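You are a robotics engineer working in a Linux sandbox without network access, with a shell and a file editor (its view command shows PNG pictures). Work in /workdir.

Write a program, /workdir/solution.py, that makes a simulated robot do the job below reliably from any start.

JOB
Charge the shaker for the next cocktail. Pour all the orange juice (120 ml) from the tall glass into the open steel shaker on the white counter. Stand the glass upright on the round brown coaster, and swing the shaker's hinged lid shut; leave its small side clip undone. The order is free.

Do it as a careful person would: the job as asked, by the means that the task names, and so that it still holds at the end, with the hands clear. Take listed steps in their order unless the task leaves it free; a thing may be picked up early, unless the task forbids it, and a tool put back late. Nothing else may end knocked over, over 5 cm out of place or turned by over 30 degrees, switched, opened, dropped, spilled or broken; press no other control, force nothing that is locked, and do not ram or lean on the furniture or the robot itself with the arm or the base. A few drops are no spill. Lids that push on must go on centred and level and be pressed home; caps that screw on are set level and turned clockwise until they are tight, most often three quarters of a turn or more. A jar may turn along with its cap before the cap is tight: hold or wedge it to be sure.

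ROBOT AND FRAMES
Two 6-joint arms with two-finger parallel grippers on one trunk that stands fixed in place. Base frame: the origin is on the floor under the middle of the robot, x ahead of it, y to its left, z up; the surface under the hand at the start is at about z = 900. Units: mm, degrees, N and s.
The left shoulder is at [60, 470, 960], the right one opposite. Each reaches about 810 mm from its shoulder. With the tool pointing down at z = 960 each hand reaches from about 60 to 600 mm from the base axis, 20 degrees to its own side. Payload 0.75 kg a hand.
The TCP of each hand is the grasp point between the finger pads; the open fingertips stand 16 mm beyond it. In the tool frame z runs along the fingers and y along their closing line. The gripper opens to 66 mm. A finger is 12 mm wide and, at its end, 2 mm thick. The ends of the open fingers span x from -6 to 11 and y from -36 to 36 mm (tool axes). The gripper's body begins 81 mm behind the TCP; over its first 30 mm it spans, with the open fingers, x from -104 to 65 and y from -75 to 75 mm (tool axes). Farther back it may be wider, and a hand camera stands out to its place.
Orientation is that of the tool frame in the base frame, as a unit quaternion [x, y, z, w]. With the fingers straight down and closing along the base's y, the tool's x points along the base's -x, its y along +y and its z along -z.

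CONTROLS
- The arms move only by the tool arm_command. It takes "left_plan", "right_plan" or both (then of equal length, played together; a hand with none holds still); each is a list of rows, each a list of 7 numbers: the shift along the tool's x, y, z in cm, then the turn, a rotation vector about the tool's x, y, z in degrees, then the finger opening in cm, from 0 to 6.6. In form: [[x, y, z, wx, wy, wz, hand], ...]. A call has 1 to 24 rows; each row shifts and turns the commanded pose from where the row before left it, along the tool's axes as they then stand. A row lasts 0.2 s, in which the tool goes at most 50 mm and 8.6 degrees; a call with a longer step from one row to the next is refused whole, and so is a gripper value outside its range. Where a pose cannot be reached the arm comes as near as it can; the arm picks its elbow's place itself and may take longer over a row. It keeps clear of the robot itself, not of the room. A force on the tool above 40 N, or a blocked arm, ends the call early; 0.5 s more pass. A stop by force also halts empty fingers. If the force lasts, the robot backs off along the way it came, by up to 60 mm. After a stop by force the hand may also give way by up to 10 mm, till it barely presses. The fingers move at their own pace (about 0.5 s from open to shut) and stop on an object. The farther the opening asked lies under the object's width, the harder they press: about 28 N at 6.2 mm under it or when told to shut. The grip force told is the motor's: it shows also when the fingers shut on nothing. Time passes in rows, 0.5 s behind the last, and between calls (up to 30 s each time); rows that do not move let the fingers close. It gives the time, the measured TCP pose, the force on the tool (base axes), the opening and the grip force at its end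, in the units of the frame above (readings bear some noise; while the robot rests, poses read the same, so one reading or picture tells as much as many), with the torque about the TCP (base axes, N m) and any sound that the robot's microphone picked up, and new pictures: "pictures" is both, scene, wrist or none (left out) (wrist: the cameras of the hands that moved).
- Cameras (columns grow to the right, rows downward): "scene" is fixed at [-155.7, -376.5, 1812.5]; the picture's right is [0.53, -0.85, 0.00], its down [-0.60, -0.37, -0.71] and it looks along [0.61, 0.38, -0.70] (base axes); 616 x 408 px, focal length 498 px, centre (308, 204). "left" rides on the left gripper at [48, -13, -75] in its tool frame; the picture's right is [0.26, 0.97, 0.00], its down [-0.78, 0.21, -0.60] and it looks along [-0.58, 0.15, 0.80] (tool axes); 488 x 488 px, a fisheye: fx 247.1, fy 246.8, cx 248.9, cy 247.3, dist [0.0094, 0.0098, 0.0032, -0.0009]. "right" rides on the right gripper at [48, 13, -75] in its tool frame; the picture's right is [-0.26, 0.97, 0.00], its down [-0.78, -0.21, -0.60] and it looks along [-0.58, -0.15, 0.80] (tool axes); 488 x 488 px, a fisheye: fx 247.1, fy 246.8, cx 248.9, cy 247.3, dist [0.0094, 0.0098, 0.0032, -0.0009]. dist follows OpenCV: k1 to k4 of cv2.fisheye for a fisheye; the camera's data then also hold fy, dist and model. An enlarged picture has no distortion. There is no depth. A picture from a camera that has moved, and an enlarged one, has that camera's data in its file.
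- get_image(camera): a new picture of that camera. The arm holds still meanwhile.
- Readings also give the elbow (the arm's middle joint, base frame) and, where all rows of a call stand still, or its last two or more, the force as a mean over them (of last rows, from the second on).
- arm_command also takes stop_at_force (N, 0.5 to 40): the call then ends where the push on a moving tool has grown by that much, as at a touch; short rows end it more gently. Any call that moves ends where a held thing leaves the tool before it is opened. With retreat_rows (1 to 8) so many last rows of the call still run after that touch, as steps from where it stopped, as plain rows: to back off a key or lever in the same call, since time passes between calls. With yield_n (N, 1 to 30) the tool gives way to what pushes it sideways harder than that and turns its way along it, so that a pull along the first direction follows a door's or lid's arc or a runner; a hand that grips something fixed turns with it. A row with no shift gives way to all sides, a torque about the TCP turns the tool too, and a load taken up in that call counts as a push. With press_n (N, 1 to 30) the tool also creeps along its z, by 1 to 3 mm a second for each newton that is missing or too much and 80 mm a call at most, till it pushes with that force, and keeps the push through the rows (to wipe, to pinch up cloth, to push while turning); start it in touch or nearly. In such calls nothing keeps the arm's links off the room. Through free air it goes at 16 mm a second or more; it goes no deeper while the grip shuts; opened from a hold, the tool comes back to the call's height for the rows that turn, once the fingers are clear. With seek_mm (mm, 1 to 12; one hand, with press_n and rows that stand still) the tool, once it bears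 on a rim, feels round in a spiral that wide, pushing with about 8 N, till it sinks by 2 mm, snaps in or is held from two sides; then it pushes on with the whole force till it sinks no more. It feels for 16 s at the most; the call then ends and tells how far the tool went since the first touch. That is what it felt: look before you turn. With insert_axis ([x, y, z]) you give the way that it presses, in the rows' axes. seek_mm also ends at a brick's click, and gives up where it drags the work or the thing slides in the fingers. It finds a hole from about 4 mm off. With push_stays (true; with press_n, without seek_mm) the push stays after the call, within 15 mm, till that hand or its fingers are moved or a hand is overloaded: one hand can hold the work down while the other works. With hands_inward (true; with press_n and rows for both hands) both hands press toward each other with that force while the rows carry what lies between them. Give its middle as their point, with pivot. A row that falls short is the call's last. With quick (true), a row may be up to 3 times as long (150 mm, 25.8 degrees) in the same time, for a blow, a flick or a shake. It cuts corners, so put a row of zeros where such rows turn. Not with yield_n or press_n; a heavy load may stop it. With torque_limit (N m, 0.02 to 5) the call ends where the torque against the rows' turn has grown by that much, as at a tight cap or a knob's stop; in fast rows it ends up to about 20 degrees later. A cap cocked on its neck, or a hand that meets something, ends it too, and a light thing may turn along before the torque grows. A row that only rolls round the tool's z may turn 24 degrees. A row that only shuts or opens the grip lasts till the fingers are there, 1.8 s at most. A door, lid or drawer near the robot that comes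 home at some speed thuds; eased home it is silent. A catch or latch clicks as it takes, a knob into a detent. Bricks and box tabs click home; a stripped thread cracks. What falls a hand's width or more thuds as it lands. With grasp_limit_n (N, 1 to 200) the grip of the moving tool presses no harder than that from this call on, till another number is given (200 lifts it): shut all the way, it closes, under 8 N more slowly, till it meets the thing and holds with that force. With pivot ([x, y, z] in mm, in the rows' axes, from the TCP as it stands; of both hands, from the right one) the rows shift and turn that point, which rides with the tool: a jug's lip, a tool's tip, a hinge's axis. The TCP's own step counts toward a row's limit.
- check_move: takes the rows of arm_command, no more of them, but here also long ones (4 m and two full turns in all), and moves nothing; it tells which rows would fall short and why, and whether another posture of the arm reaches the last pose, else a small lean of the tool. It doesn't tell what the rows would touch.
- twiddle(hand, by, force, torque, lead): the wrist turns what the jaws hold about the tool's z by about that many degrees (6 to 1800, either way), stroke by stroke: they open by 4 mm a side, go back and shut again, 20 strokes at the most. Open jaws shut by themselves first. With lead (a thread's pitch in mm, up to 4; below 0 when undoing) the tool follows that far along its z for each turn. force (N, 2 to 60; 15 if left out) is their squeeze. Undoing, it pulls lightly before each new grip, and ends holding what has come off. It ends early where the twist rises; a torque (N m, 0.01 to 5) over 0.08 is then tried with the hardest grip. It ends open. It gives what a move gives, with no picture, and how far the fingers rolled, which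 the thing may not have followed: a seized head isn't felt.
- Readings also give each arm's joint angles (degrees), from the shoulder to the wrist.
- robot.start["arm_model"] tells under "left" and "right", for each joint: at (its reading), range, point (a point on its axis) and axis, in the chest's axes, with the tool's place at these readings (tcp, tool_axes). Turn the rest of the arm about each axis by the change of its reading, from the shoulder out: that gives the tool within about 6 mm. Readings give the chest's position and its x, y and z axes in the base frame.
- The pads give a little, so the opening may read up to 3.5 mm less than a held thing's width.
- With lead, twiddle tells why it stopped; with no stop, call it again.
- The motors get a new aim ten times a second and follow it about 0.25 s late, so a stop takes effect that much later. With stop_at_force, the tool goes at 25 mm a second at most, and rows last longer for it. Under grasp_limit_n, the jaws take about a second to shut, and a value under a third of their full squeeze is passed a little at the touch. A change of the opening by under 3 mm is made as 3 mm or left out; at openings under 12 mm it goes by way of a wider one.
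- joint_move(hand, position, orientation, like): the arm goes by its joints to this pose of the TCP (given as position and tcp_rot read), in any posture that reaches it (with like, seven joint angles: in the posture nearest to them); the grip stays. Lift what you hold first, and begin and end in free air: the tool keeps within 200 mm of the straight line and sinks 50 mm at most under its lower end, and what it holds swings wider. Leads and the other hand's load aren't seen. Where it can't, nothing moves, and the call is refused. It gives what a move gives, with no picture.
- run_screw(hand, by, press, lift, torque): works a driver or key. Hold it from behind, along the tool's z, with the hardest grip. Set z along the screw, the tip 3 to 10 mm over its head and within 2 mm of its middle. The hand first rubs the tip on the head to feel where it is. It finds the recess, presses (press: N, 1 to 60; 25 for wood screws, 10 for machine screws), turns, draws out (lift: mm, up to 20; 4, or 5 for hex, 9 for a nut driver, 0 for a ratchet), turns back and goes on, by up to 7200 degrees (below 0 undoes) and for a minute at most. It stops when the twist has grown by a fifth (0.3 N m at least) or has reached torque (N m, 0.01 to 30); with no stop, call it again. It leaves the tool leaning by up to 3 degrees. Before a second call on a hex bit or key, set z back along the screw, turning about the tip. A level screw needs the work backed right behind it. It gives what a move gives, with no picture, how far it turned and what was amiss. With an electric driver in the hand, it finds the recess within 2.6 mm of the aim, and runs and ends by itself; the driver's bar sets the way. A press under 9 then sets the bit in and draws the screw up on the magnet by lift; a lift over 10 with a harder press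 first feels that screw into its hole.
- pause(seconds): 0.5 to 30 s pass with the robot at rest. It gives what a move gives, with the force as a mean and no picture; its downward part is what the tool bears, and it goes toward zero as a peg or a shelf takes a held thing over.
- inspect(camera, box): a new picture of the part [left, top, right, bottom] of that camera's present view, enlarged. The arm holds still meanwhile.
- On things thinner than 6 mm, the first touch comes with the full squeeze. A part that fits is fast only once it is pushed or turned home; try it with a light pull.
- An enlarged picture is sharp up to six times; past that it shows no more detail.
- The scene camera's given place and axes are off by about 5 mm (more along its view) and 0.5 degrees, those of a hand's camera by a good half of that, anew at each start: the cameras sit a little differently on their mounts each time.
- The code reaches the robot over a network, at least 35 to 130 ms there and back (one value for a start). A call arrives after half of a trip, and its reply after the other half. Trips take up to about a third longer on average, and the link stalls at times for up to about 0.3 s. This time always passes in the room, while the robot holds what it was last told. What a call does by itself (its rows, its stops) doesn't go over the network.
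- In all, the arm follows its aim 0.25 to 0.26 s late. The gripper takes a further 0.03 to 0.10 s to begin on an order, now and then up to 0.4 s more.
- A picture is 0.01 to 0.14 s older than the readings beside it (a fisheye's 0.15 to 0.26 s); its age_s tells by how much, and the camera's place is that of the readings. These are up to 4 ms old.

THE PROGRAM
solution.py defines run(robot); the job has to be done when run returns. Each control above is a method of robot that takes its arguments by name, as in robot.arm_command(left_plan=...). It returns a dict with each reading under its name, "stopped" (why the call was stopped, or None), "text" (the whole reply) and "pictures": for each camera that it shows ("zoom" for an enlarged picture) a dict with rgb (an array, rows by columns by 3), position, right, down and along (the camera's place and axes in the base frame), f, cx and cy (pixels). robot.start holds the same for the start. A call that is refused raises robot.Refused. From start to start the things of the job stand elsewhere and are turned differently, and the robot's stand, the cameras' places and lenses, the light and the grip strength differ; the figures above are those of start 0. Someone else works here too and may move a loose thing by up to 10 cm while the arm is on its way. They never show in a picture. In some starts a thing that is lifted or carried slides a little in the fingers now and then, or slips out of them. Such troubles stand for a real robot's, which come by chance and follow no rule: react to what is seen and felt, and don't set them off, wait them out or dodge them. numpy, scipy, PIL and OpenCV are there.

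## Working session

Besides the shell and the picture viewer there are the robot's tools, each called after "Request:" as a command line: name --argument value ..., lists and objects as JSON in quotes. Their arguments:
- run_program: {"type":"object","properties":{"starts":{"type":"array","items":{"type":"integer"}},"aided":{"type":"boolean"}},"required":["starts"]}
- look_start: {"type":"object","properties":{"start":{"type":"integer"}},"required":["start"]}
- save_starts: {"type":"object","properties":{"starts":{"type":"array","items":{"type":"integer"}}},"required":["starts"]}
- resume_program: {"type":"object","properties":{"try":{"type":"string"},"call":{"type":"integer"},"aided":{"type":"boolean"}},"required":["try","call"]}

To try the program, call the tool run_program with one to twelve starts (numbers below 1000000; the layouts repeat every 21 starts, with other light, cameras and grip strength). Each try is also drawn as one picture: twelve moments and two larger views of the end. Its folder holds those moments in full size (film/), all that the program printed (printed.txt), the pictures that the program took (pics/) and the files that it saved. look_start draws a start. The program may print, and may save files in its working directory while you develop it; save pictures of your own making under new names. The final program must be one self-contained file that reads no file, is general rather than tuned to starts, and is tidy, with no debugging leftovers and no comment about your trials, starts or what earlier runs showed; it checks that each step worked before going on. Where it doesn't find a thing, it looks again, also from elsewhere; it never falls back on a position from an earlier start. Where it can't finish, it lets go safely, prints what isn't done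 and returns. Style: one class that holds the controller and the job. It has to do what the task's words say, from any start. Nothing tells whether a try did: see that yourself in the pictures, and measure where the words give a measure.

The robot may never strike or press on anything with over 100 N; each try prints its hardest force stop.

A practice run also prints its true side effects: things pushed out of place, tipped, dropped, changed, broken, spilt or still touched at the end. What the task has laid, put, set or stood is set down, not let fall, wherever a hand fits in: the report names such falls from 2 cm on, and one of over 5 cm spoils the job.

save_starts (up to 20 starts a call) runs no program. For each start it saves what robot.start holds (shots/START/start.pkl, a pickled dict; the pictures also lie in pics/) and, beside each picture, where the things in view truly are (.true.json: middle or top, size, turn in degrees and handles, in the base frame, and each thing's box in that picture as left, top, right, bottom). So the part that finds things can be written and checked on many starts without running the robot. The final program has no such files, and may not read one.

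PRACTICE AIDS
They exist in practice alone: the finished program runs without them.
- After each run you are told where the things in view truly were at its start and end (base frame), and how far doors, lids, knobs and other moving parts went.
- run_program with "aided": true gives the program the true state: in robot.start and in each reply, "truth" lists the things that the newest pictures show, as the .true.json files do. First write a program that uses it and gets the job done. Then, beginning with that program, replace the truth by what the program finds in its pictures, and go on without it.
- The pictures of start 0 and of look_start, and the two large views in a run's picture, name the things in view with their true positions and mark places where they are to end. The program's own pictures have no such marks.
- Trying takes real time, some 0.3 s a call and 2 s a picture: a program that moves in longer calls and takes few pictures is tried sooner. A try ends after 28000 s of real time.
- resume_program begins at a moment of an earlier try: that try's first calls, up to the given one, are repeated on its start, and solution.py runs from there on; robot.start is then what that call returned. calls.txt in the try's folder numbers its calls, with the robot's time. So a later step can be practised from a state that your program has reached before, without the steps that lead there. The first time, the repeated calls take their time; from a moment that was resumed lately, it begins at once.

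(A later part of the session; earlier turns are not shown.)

Request:
run_program --starts '[343005,366337,389669,413001,436333,459665,482997,506329,529661,552997,576328,599660]'

```text
start 343005: the program ran to its end; ended at 238 s after 174 calls; force stops 0; side effects: none; picture: runs/029_start343005/film.png
truly, at the start (base frame, mm): tall glass middle [392.0, -120.0, 975.0], turned 50.0 degrees; left steel shaker middle [493.0, 67.0, 982.0], turned -130.0 degrees; coaster middle [545.0, -387.0, 903.0], turned 171.0 degrees; left steel shaker lid middle [536.0, 31.0, 1115.0], turned to 95.0 degrees (shut 0.0, open 105.0); spirit measure middle [364.0, 200.0, 944.0], turned -90.0 degrees; left steel shaker clip middle [414.0, 74.0, 1039.0], turned to 50.0 degrees (shut 0.0, open 50.0)
truly, at the end (base frame, mm): tall glass middle [548.0, -385.0, 981.0], turned 9.0 degrees; left steel shaker middle [493.0, 67.0, 982.0], turned -131.0 degrees; coaster middle [546.0, -387.0, 903.0], turned 171.0 degrees; left steel shaker lid middle [489.0, 71.0, 1058.0], turned to -0.0 degrees (shut 0.0, open 105.0); spirit measure middle [364.0, 200.0, 944.0], turned -90.0 degrees; left steel shaker clip middle [414.0, 74.0, 1039.0], turned to 50.0 degrees (shut 0.0, open 50.0)
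truly, parts that move: left steel shaker lid turns from 0 (shut) to 105 (open) degrees: 95 at the start, -0 to 95 on the way, -0 at the end; left steel shaker clip turns from 0 (shut) to 50 (open) degrees: 50 at the start, 50 to 50 on the way, 50 at the end
Setback in pour_juice: the glass slid in the fingers

start 366337: the program ran to its end; ended at 130 s after 91 calls; force stops 0; side effects: none; picture: runs/029_start366337/film.png
truly, at the start (base frame, mm): tall glass middle [586.0, -156.0, 975.0], turned 72.0 degrees; left steel shaker middle [549.0, 34.0, 982.0], turned 60.0 degrees; coaster middle [409.0, -288.0, 903.0], turned -33.0 degrees; left steel shaker lid middle [500.0, 62.0, 1115.0], turned to 95.0 degrees (shut 0.0, open 105.0); spirit measure middle [450.0, 251.0, 944.0], turned -90.0 degrees
truly, at the end (base frame, mm): tall glass middle [406.0, -288.0, 981.0], turned 118.0 degrees; left steel shaker middle [549.0, 34.0, 982.0], turned 60.0 degrees; coaster middle [410.0, -288.0, 903.0], turned -33.0 degrees; left steel shaker lid middle [554.0, 31.0, 1058.0], turned to -0.0 degrees (shut 0.0, open 105.0); spirit measure middle [450.0, 251.0, 944.0], turned -90.0 degrees
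truly, parts that move: left steel shaker lid turns from 0 (shut) to 105 (open) degrees: 95 at the start, -0 to 95 on the way, -0 at the end; left steel shaker clip turns from 0 (shut) to 50 (open) degrees: 50 at the start, 50 to 50 on the way, 50 at the end

start 389669: the program ran to its end; ended at 135 s after 84 calls; force stops 0; side effects: none; picture: runs/029_start389669/film.png
truly, at the start (base frame, mm): tall glass middle [323.0, -145.0, 975.0], turned -4.0 degrees; left steel shaker middle [469.0, 82.0, 982.0], turned -80.0 degrees; coaster middle [558.0, -242.0, 903.0], turned -72.0 degrees; left steel shaker lid middle [524.0, 92.0, 1115.0], turned to 95.0 degrees (shut 0.0, open 105.0); spirit measure middle [380.0, 300.0, 944.0], turned -90.0 degrees
truly, at the end (base frame, mm): tall glass middle [562.0, -243.0, 981.0], turned -19.0 degrees; left steel shaker middle [469.0, 82.0, 982.0], turned -80.0 degrees; coaster middle [558.0, -242.0, 903.0], turned -72.0 degrees; left steel shaker lid middle [463.0, 81.0, 1058.0], turned to -0.0 degrees (shut 0.0, open 105.0); spirit measure middle [380.0, 300.0, 944.0], turned -90.0 degrees
truly, parts that move: left steel shaker lid turns from 0 (shut) to 105 (open) degrees: 95 at the start, -0 to 95 on the way, -0 at the end; left steel shaker clip turns from 0 (shut) to 50 (open) degrees: 50 at the start, 50 to 50 on the way, 50 at the end

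start 413001: the program ran to its end; ended at 127 s after 88 calls; force stops 0; side effects: none; picture: runs/029_start413001/film.png
truly, at the start (base frame, mm): tall glass middle [432.0, -181.0, 975.0], turned -52.0 degrees; left steel shaker middle [406.0, -22.0, 982.0], turned 171.0 degrees; coaster middle [617.0, -299.0, 903.0], turned 94.0 degrees; left steel shaker lid middle [397.0, -77.0, 1115.0], turned to 95.0 degrees (shut 0.0, open 105.0); spirit measure middle [500.0, 213.0, 944.0], turned -90.0 degrees; left steel shaker clip middle [370.0, 49.0, 1039.0], turned to 50.0 degrees (shut 0.0, open 50.0)
truly, at the end (base frame, mm): tall glass middle [618.0, -296.0, 981.0], turned -56.0 degrees; left steel shaker middle [406.0, -22.0, 982.0], turned 171.0 degrees; coaster middle [617.0, -299.0, 903.0], turned 94.0 degrees; left steel shaker lid middle [407.0, -16.0, 1058.0], turned to -0.0 degrees (shut 0.0, open 105.0); spirit measure middle [500.0, 213.0, 944.0], turned -90.0 degrees; left steel shaker clip middle [370.0, 49.0, 1039.0], turned to 50.0 degrees (shut 0.0, open 50.0)
truly, parts that move: left steel shaker lid turns from 0 (shut) to 105 (open) degrees: 95 at the start, -0 to 95 on the way, -0 at the end; left steel shaker clip turns from 0 (shut) to 50 (open) degrees: 50 at the start, 50 to 50 on the way, 50 at the end

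start 436333: the program ran to its end; ended at 138 s after 96 calls; force stops 0; side effects: none; picture: runs/029_start436333/film.png
truly, at the start (base frame, mm): tall glass middle [461.0, -55.0, 975.0], turned -86.0 degrees; left steel shaker middle [408.0, 73.0, 982.0], turned -12.0 degrees; coaster middle [418.0, -250.0, 903.0], turned -71.0 degrees; left steel shaker lid middle [420.0, 129.0, 1115.0], turned to 95.0 degrees (shut 0.0, open 105.0); spirit measure middle [423.0, 350.0, 944.0], turned -90.0 degrees
truly, at the end (base frame, mm): tall glass middle [417.0, -246.0, 981.0], turned -172.0 degrees; left steel shaker middle [408.0, 73.0, 982.0], turned -12.0 degrees; coaster middle [419.0, -248.0, 903.0], turned -71.0 degrees; left steel shaker lid middle [407.0, 68.0, 1058.0], turned to -0.0 degrees (shut 0.0, open 105.0); spirit measure middle [423.0, 350.0, 944.0], turned -90.0 degrees
truly, parts that move: left steel shaker lid turns from 0 (shut) to 105 (open) degrees: 95 at the start, -0 to 95 on the way, -0 at the end; left steel shaker clip turns from 0 (shut) to 50 (open) degrees: 50 at the start, 50 to 50 on the way, 50 at the end

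start 459665: the program ran to its end; ended at 139 s after 92 calls; force stops 0; side effects: none; picture: runs/029_start459665/film.png
truly, at the start (base frame, mm): tall glass middle [308.0, -136.0, 975.0], turned -177.0 degrees; left steel shaker middle [401.0, -1.0, 982.0], turned -123.0 degrees; coaster middle [455.0, -437.0, 903.0], turned -149.0 degrees; left steel shaker lid middle [448.0, -32.0, 1115.0], turned to 95.0 degrees (shut 0.0, open 105.0); spirit measure middle [353.0, 200.0, 944.0], turned -90.0 degrees
truly, at the end (base frame, mm): tall glass middle [457.0, -443.0, 981.0], turned -171.0 degrees; left steel shaker middle [401.0, -1.0, 982.0], turned -123.0 degrees; coaster middle [455.0, -437.0, 903.0], turned -149.0 degrees; left steel shaker lid middle [396.0, 2.0, 1058.0], turned to -0.0 degrees (shut 0.0, open 105.0); spirit measure middle [353.0, 200.0, 944.0], turned -90.0 degrees
truly, parts that move: left steel shaker lid turns from 0 (shut) to 105 (open) degrees: 95 at the start, -0 to 95 on the way, -0 at the end; left steel shaker clip turns from 0 (shut) to 50 (open) degrees: 50 at the start, 50 to 50 on the way, 50 at the end

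start 482997: the program ran to its end; ended at 130 s after 86 calls; force stops 0; side effects: none; picture: runs/029_start482997/film.png
truly, at the start (base frame, mm): tall glass middle [468.0, -248.0, 975.0], turned 150.0 degrees; left steel shaker middle [491.0, 66.0, 982.0], turned 168.0 degrees; coaster middle [648.0, -302.0, 903.0], turned -9.0 degrees; left steel shaker lid middle [478.0, 10.0, 1115.0], turned to 95.0 degrees (shut 0.0, open 105.0); spirit measure middle [450.0, 293.0, 944.0], turned -90.0 degrees; left steel shaker clip middle [460.0, 139.0, 1039.0], turned to 50.0 degrees (shut 0.0, open 50.0)
truly, at the end (base frame, mm): tall glass middle [650.0, -299.0, 981.0], turned 155.0 degrees; left steel shaker middle [491.0, 66.0, 982.0], turned 168.0 degrees; coaster middle [648.0, -302.0, 903.0], turned -9.0 degrees; left steel shaker lid middle [492.0, 71.0, 1058.0], turned to -0.0 degrees (shut 0.0, open 105.0); spirit measure middle [450.0, 293.0, 944.0], turned -90.0 degrees; left steel shaker clip middle [460.0, 139.0, 1039.0], turned to 50.0 degrees (shut 0.0, open 50.0)
truly, parts that move: left steel shaker lid turns from 0 (shut) to 105 (open) degrees: 95 at the start, -0 to 95 on the way, -0 at the end; left steel shaker clip turns from 0 (shut) to 50 (open) degrees: 50 at the start, 50 to 50 on the way, 50 at the end

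start 506329: the program ran to its end; ended at 166 s after 101 calls; force stops 1, the hardest at 40 N; side effects: none; picture: runs/029_start506329/film.png
truly, at the start (base frame, mm): tall glass middle [547.0, 30.0, 975.0], turned -109.0 degrees; left steel shaker middle [363.0, 128.0, 982.0], turned -140.0 degrees; coaster middle [484.0, -94.0, 903.0], turned -126.0 degrees; left steel shaker lid middle [399.0, 84.0, 1115.0], turned to 95.0 degrees (shut 0.0, open 105.0); spirit measure middle [450.0, 348.0, 944.0], turned -90.0 degrees; left steel shaker clip middle [286.0, 148.0, 1039.0], turned to 50.0 degrees (shut 0.0, open 50.0)
truly, at the end (base frame, mm): tall glass middle [484.0, -91.0, 981.0], turned -96.0 degrees; left steel shaker middle [363.0, 128.0, 982.0], turned -140.0 degrees; coaster middle [485.0, -93.0, 903.0], turned -126.0 degrees; left steel shaker lid middle [359.0, 132.0, 1058.0], turned to -0.0 degrees (shut 0.0, open 105.0); spirit measure middle [450.0, 348.0, 944.0], turned -90.0 degrees; left steel shaker clip middle [286.0, 148.0, 1039.0], turned to 50.0 degrees (shut 0.0, open 50.0)
truly, parts that move: left steel shaker lid turns from 0 (shut) to 105 (open) degrees: 95 at the start, -0 to 95 on the way, -0 at the end; left steel shaker clip turns from 0 (shut) to 50 (open) degrees: 50 at the start, 50 to 50 on the way, 50 at the end

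start 529661: the program ran to its end; ended at 127 s after 94 calls; force stops 0; side effects: none; picture: runs/029_start529661/film.png
truly, at the start (base frame, mm): tall glass middle [403.0, -187.0, 975.0], turned 79.0 degrees; left steel shaker middle [367.0, 39.0, 982.0], turned -20.0 degrees; coaster middle [583.0, -277.0, 903.0], turned -101.0 degrees; left steel shaker lid middle [387.0, 92.0, 1115.0], turned to 95.0 degrees (shut 0.0, open 105.0); spirit measure middle [382.0, 200.0, 944.0], turned -90.0 degrees
truly, at the end (base frame, mm): tall glass middle [583.0, -273.0, 981.0], turned 67.0 degrees; left steel shaker middle [367.0, 39.0, 982.0], turned -20.0 degrees; coaster middle [583.0, -277.0, 903.0], turned -101.0 degrees; left steel shaker lid middle [365.0, 34.0, 1058.0], turned to -0.0 degrees (shut 0.0, open 105.0); spirit measure middle [382.0, 200.0, 944.0], turned -90.0 degrees
truly, parts that move: left steel shaker lid turns from 0 (shut) to 105 (open) degrees: 95 at the start, -0 to 95 on the way, -0 at the end; left steel shaker clip turns from 0 (shut) to 50 (open) degrees: 50 at the start, 50 to 50 on the way, 50 at the end

start 552997: the program ran to its end; ended at 190 s after 138 calls; force stops 0; side effects: none; picture: runs/029_start552997/film.png
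truly, at the start (base frame, mm): tall glass middle [474.0, -72.0, 975.0], turned -108.0 degrees; left steel shaker middle [598.0, 224.0, 982.0], turned -93.0 degrees; coaster middle [613.0, -137.0, 903.0], turned -170.0 degrees; left steel shaker lid middle [654.0, 221.0, 1115.0], turned to 95.0 degrees (shut 0.0, open 105.0); left steel shaker clip middle [531.0, 181.0, 1039.0], turned to 50.0 degrees (shut 0.0, open 50.0)
truly, at the end (base frame, mm): tall glass middle [616.0, -139.0, 981.0], turned -93.0 degrees; left steel shaker middle [600.0, 222.0, 982.0], turned -96.0 degrees; coaster middle [613.0, -137.0, 903.0], turned -170.0 degrees; left steel shaker lid middle [594.0, 222.0, 1058.0], turned to -0.0 degrees (shut 0.0, open 105.0); left steel shaker clip middle [531.0, 183.0, 1039.0], turned to 50.0 degrees (shut 0.0, open 50.0)
truly, parts that move: left steel shaker lid turns from 0 (shut) to 105 (open) degrees: 95 at the start, -0 to 95 on the way, -0 at the end; left steel shaker clip turns from 0 (shut) to 50 (open) degrees: 50 at the start, 50 to 50 on the way, 50 at the end

start 576328: the program ran to its end; ended at 219 s after 160 calls; force stops 0; side effects: none; picture: runs/029_start576328/film.png
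truly, at the start (base frame, mm): tall glass middle [474.0, -72.0, 975.0], turned -108.0 degrees; left steel shaker middle [598.0, 224.0, 982.0], turned -93.0 degrees; coaster middle [613.0, -137.0, 903.0], turned -170.0 degrees; left steel shaker lid middle [654.0, 221.0, 1115.0], turned to 95.0 degrees (shut 0.0, open 105.0); spirit measure middle [500.0, 347.0, 944.0], turned -90.0 degrees; left steel shaker clip middle [531.0, 181.0, 1039.0], turned to 50.0 degrees (shut 0.0, open 50.0)
truly, at the end (base frame, mm): tall glass middle [617.0, -134.0, 981.0], turned -121.0 degrees; left steel shaker middle [599.0, 222.0, 982.0], turned -95.0 degrees; coaster middle [614.0, -136.0, 903.0], turned -170.0 degrees; left steel shaker lid middle [593.0, 222.0, 1058.0], turned to -0.0 degrees (shut 0.0, open 105.0); spirit measure middle [500.0, 347.0, 944.0], turned -90.0 degrees; left steel shaker clip middle [531.0, 182.0, 1039.0], turned to 50.0 degrees (shut 0.0, open 50.0)
truly, parts that move: left steel shaker lid turns from 0 (shut) to 105 (open) degrees: 95 at the start, -0 to 95 on the way, -0 at the end; left steel shaker clip turns from 0 (shut) to 50 (open) degrees: 50 at the start, 50 to 50 on the way, 50 at the end
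Setback in pour_juice: the glass slipped out of the fingers

start 599660: the program ran to its end; ended at 140 s after 89 calls; force stops 0; side effects: none; picture: runs/029_start599660/film.png
truly, at the start (base frame, mm): tall glass middle [513.0, -53.0, 975.0], turned 66.0 degrees; left steel shaker middle [380.0, 123.0, 982.0], turned 176.0 degrees; coaster middle [579.0, -179.0, 903.0], turned 18.0 degrees; left steel shaker lid middle [376.0, 67.0, 1115.0], turned to 95.0 degrees (shut 0.0, open 105.0); spirit measure middle [450.0, 393.0, 944.0], turned -90.0 degrees; left steel shaker clip middle [338.0, 191.0, 1039.0], turned to 50.0 degrees (shut 0.0, open 50.0)
truly, at the end (base frame, mm): tall glass middle [582.0, -177.0, 981.0], turned 56.0 degrees; left steel shaker middle [380.0, 123.0, 982.0], turned 176.0 degrees; coaster middle [579.0, -178.0, 903.0], turned 18.0 degrees; left steel shaker lid middle [380.0, 129.0, 1058.0], turned to -0.0 degrees (shut 0.0, open 105.0); spirit measure middle [450.0, 393.0, 944.0], turned -90.0 degrees; left steel shaker clip middle [338.0, 191.0, 1039.0], turned to 50.0 degrees (shut 0.0, open 50.0)
truly, parts that move: left steel shaker lid turns from 0 (shut) to 105 (open) degrees: 95 at the start, -0 to 95 on the way, -0 at the end; left steel shaker clip turns from 0 (shut) to 50 (open) degrees: 50 at the start, 50 to 50 on the way, 50 at the end
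```

```bash
cd /workdir; python -c "print([s%21 for s in [343005, 366337, 389669, 413001, 436333, 459665, 482997, 506329, 529661, 552997, 576328, 599660]])"; ls runs/028_start86353 runs/028_start86353/film; ls runs/028_start86353/pics | grep png | tail -32; sed -n 1,3p runs/028_start86353/calls.txt | cut -c1-200
```

```text
[12, 13, 14, 15, 16, 17, 18, 19, 20, 4, 4, 5]
runs/028_start86353:
calls.txt
film
film.png
pics
printed.txt
solution.py

runs/028_start86353/film:
00_0s.png
01_6s.png
02_22s.png
03_37s.png
04_50s.png
05_64s.png
06_84s.png
07_97s.png
08_110s.png
09_127s.png
10_154s.png
11_172s.png
054_zoom.png
057_zoom.png
058_right.png
060_right.png
063_right.png
068_right.png
071_right.png
077_right.png
078_zoom.png
079_right.png
081_zoom.png
084_zoom.png
085_right.png
086_zoom.png
091_zoom.png
103_right.png
104_zoom.png
105_right.png
109_zoom.png
110_right.png
111_zoom.png
123_right.png
127_zoom.png
128_zoom.png
129_zoom.png
132_zoom.png
135_zoom.png
137_left.png
145_zoom.png
146_zoom.png
147_zoom.png
148_zoom.png
1 0.4 s get_image
2 0.5 s get_image
3 0.6 s get_image
```

```bash
cd /workdir; python - <<'E'
import glob,cv2,numpy as np
for tag,k in (('glass',-3),('shaker',-1)):
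    ims=[]
    for d in sorted(glob.glob('runs/02[89]_*')):
        p=sorted(glob.glob(d+'/pics/*.png'))[k]
        im=cv2.resize(cv2.imread(p),(260,260),interpolation=cv2.INTER_AREA)
        cv2.putText(im,d.split('start')[1],(3,14),0,.5,(0,255,0),2); ims.append(im)
    cv2.imwrite(f'/tmp/final_{tag}.png',np.vstack([np.hstack(ims[i:i+6]) for i in range(0,24,6)]))
E
sed -n 28,44p runs/029_start576328/calls.txt | cut -c1-260; cmp solution.py runs/029_start576328/solution.py && echo unchanged
```

```text
28 28.0 s arm_command
29 28.1 s get_image
30 29.8 s arm_command
31 31.2 s arm_command
32 36.1 s arm_command
33 36.2 s get_image
34 36.4 s inspect
35 36.9 s get_image
36 40.2 s arm_command
37 40.3 s inspect
38 40.6 s inspect
39 40.8 s inspect
40 42.6 s arm_command
41 45.4 s arm_command
42 45.4 s inspect
43 47.7 s arm_command
44 47.8 s inspect
unchanged
```

View /tmp/final_glass.png

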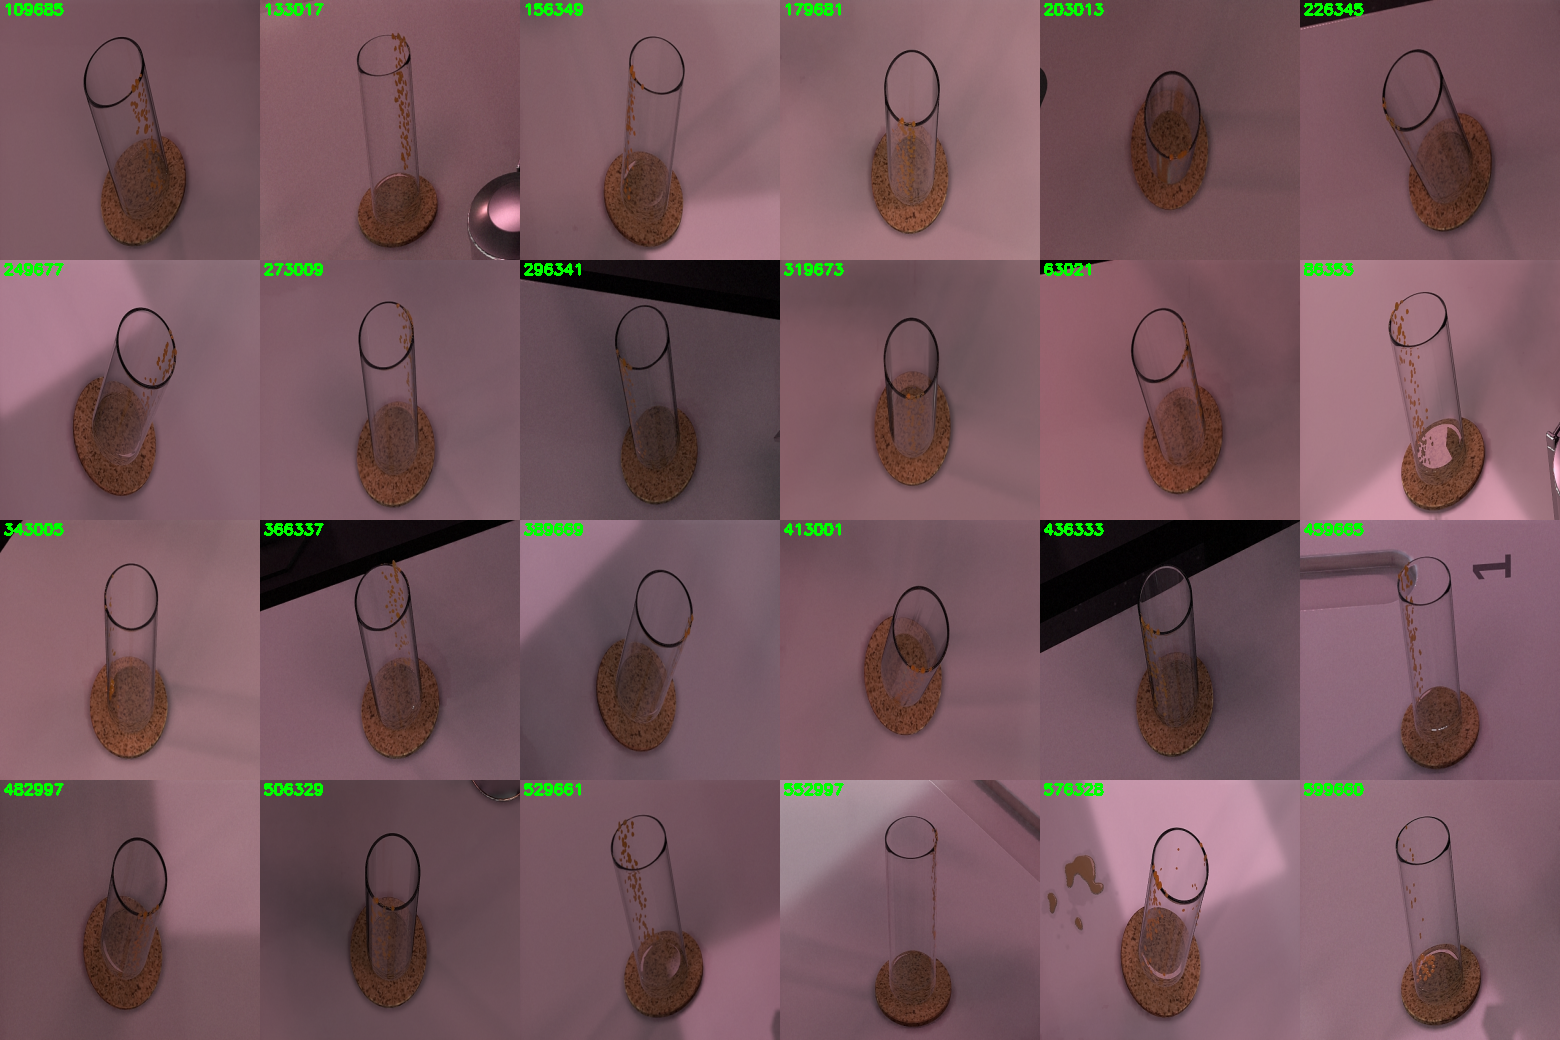

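View /workdir/runs/029_start576328/film.png

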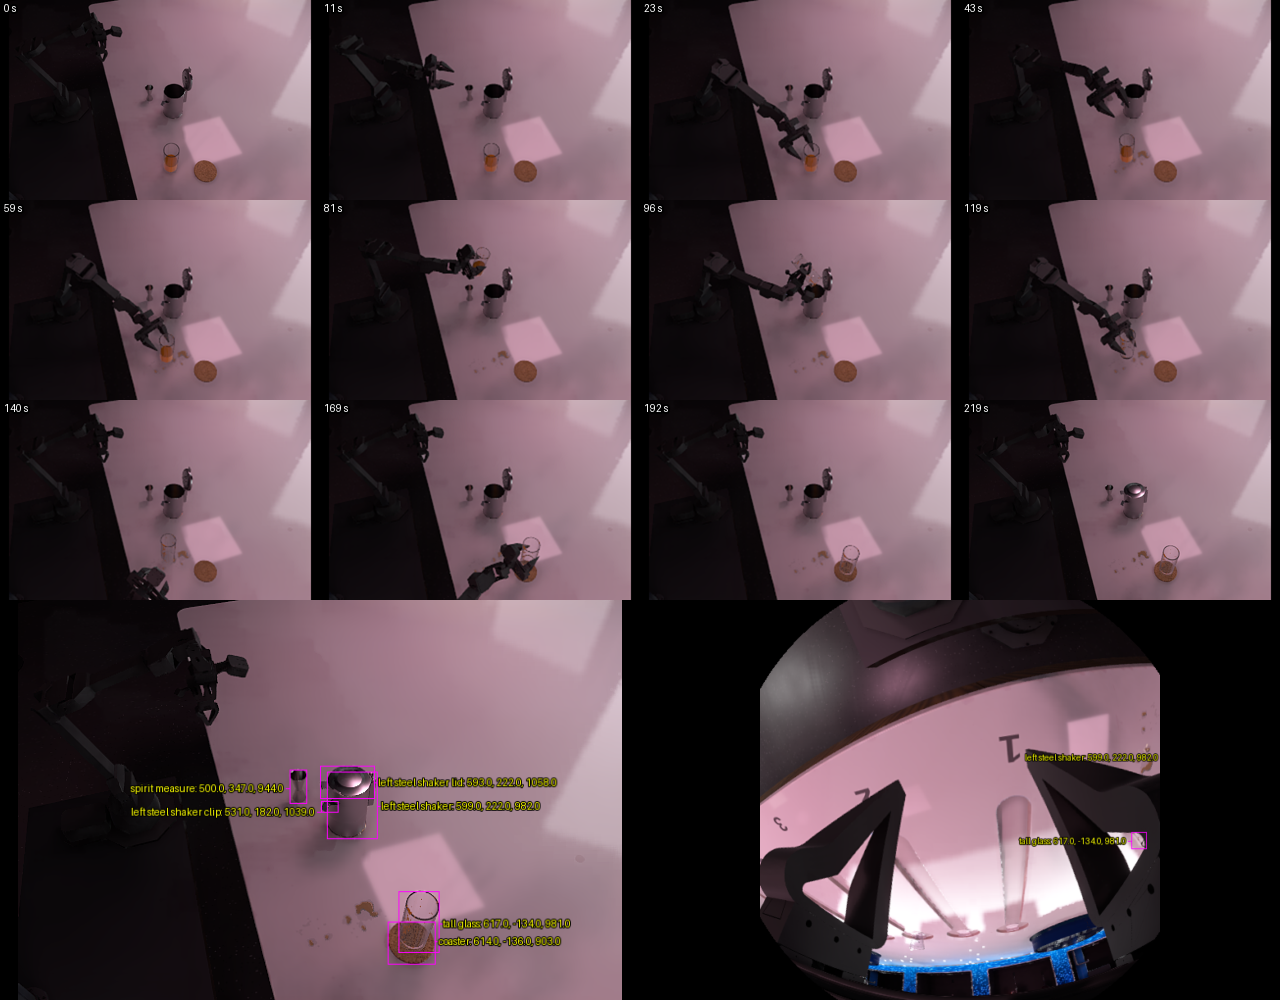

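```bash
cd /workdir; python - <<'E'
import glob,cv2,numpy as np
ims=[]
for d in sorted(glob.glob('runs/02[89]_*')):
    im=cv2.imread(sorted(glob.glob(d+'/film/*.png'))[-1]); h,w=im.shape[:2]
    im=cv2.resize(im[int(h*.22):,int(w*.3):int(w*.92)],(330,275),interpolation=cv2.INTER_AREA)
    im=np.clip(im*(150/np.percentile(im,70)),0,255).astype(np.uint8)
    cv2.putText(im,d.split('start')[1],(3,14),0,.5,(0,255,0),2); ims.append(im)
cv2.imwrite('/tmp/final_counter.png',np.vstack([np.hstack(ims[i:i+6]) for i in range(0,24,6)]))
E
cat runs/02[89]_*/printed.txt
```

```text
Setback in pour_juice: the glass slid in the fingers
Setback in pour_juice: the glass slid in the fingers
Setback in pour_juice: the glass slid in the fingers
Setback in pour_juice: the glass slid in the fingers
Setback in pour_juice: the glass slipped out of the fingers
```

View /tmp/final_shaker.png

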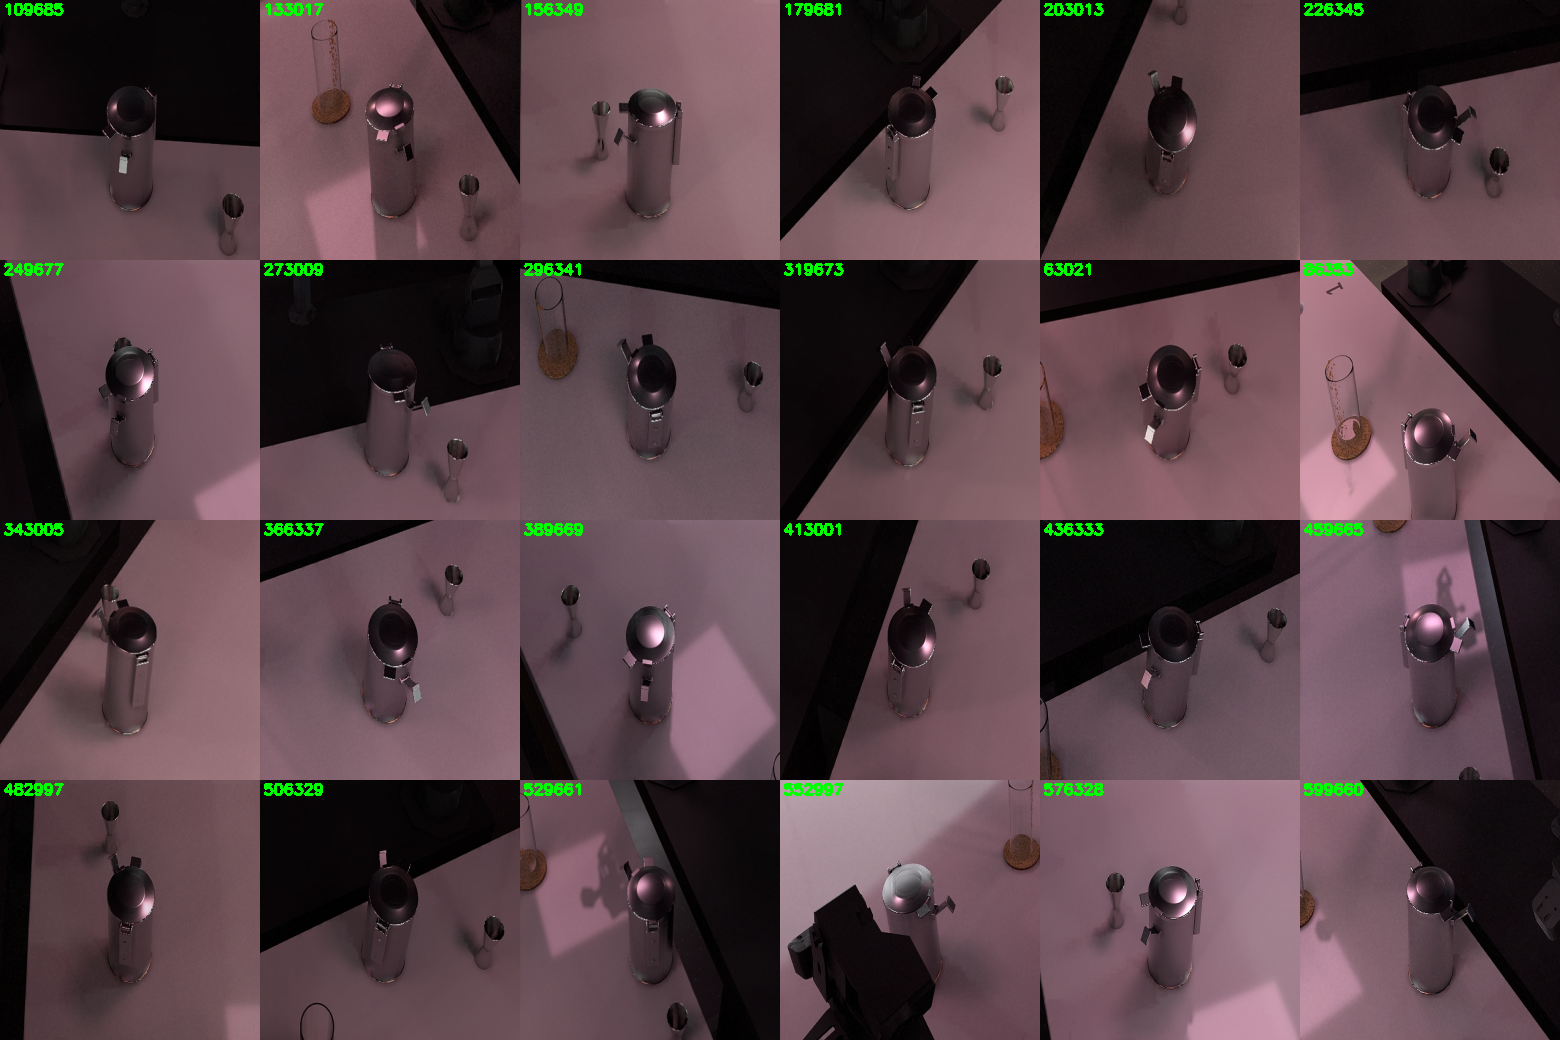

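View /tmp/final_counter.png

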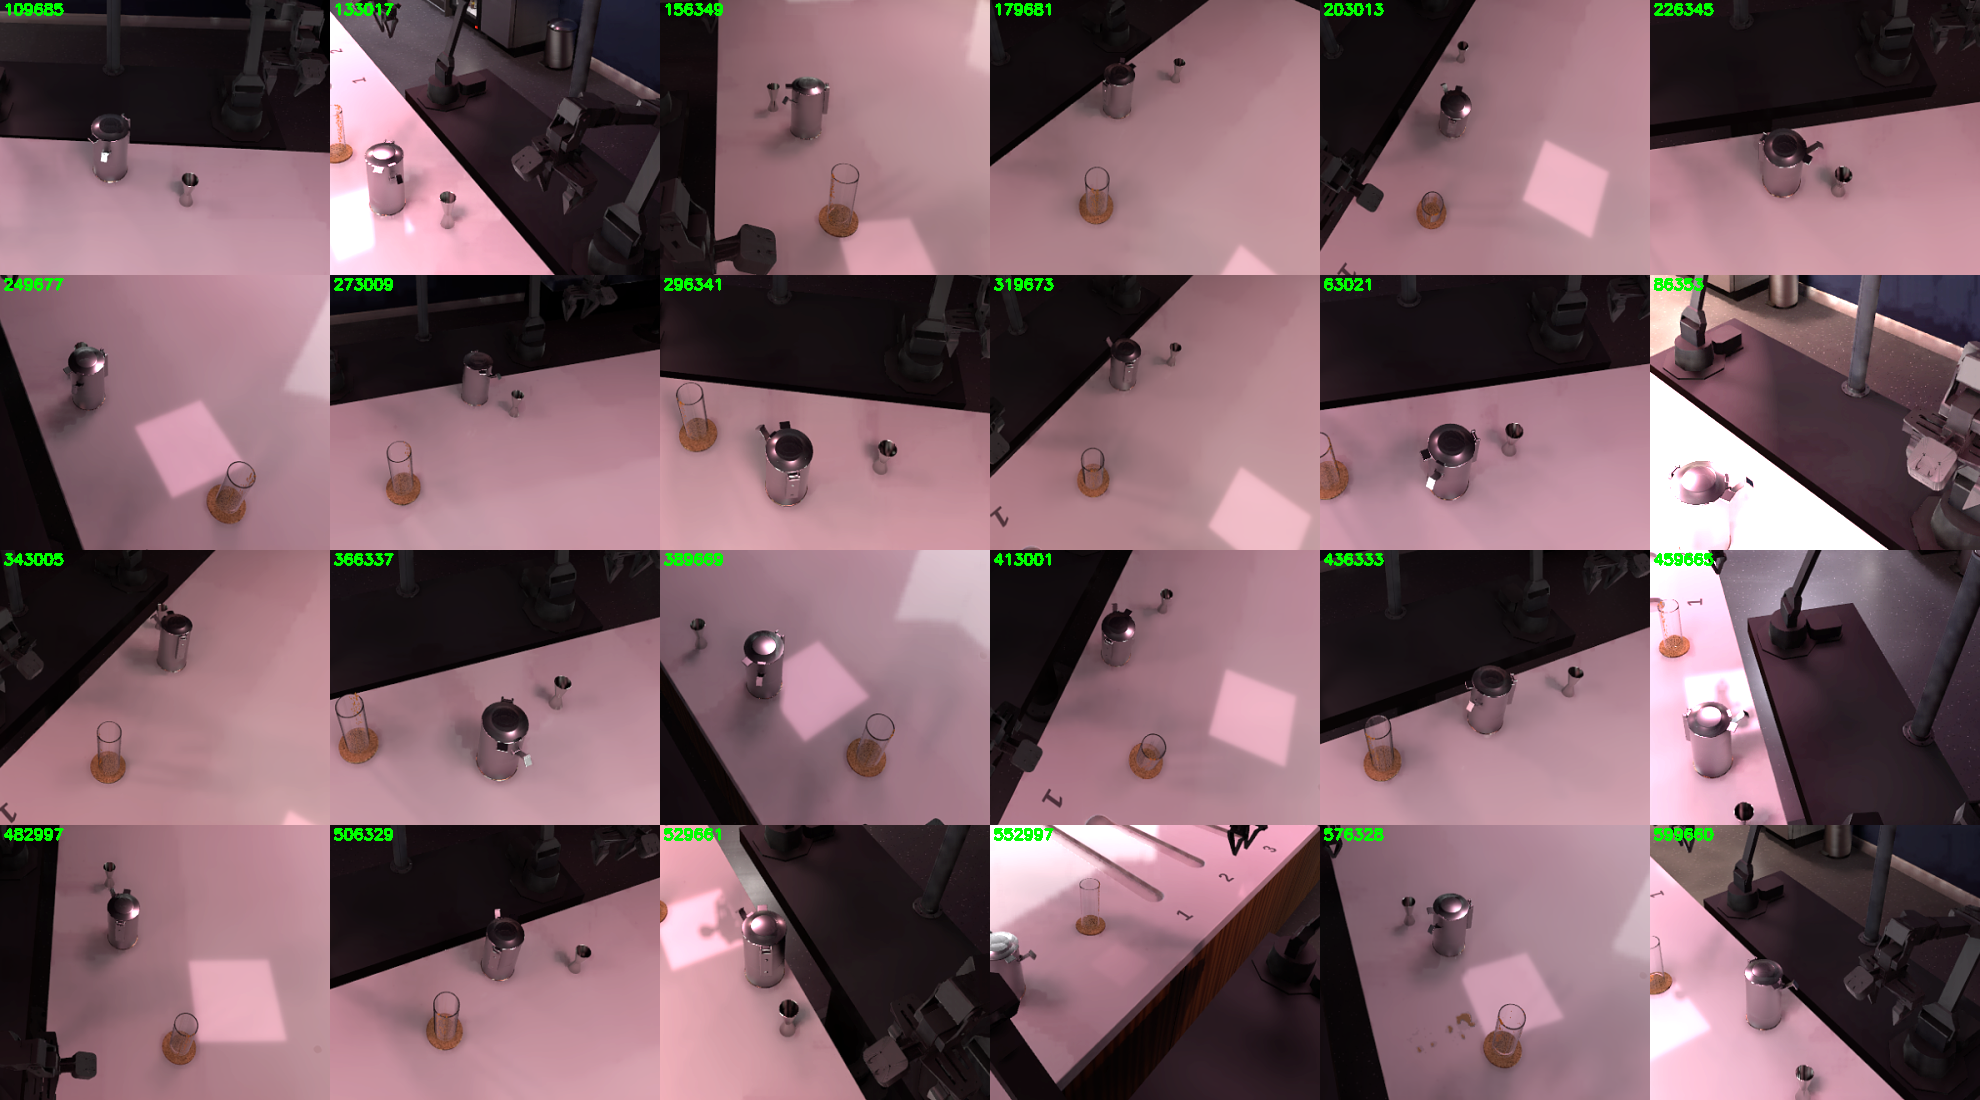

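```bash
cd /workdir && ls -l solution.py && wc -l solution.py && python3 -c "import ast;t=ast.parse(open('solution.py').read());print([(type(n).__name__,getattr(n,'name','')) for n in t.body if isinstance(n,(ast.ClassDef,ast.FunctionDef))])" && grep -nE "open\(|pickle|truth|imwrite|\.save\(" solution.py; md5sum solution.py; find . -name 'solution*.py' -not -path './solution.py' -newermt '1970-01-01' | sort | tail -4 | xargs -r md5sum
```

```text
-rw-r--r-- 1 agent agent 75824 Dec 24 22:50 solution.py
1358 solution.py
[('ClassDef', 'ShakerJob'), ('FunctionDef', 'run')]
f8370dd3ebf902d23bff526de376755a  solution.py
f8370dd3ebf902d23bff526de376755a  ./runs/029_start529661/solution.py
f8370dd3ebf902d23bff526de376755a  ./runs/029_start552997/solution.py
f8370dd3ebf902d23bff526de376755a  ./runs/029_start576328/solution.py
f8370dd3ebf902d23bff526de376755a  ./runs/029_start599660/solution.py
```

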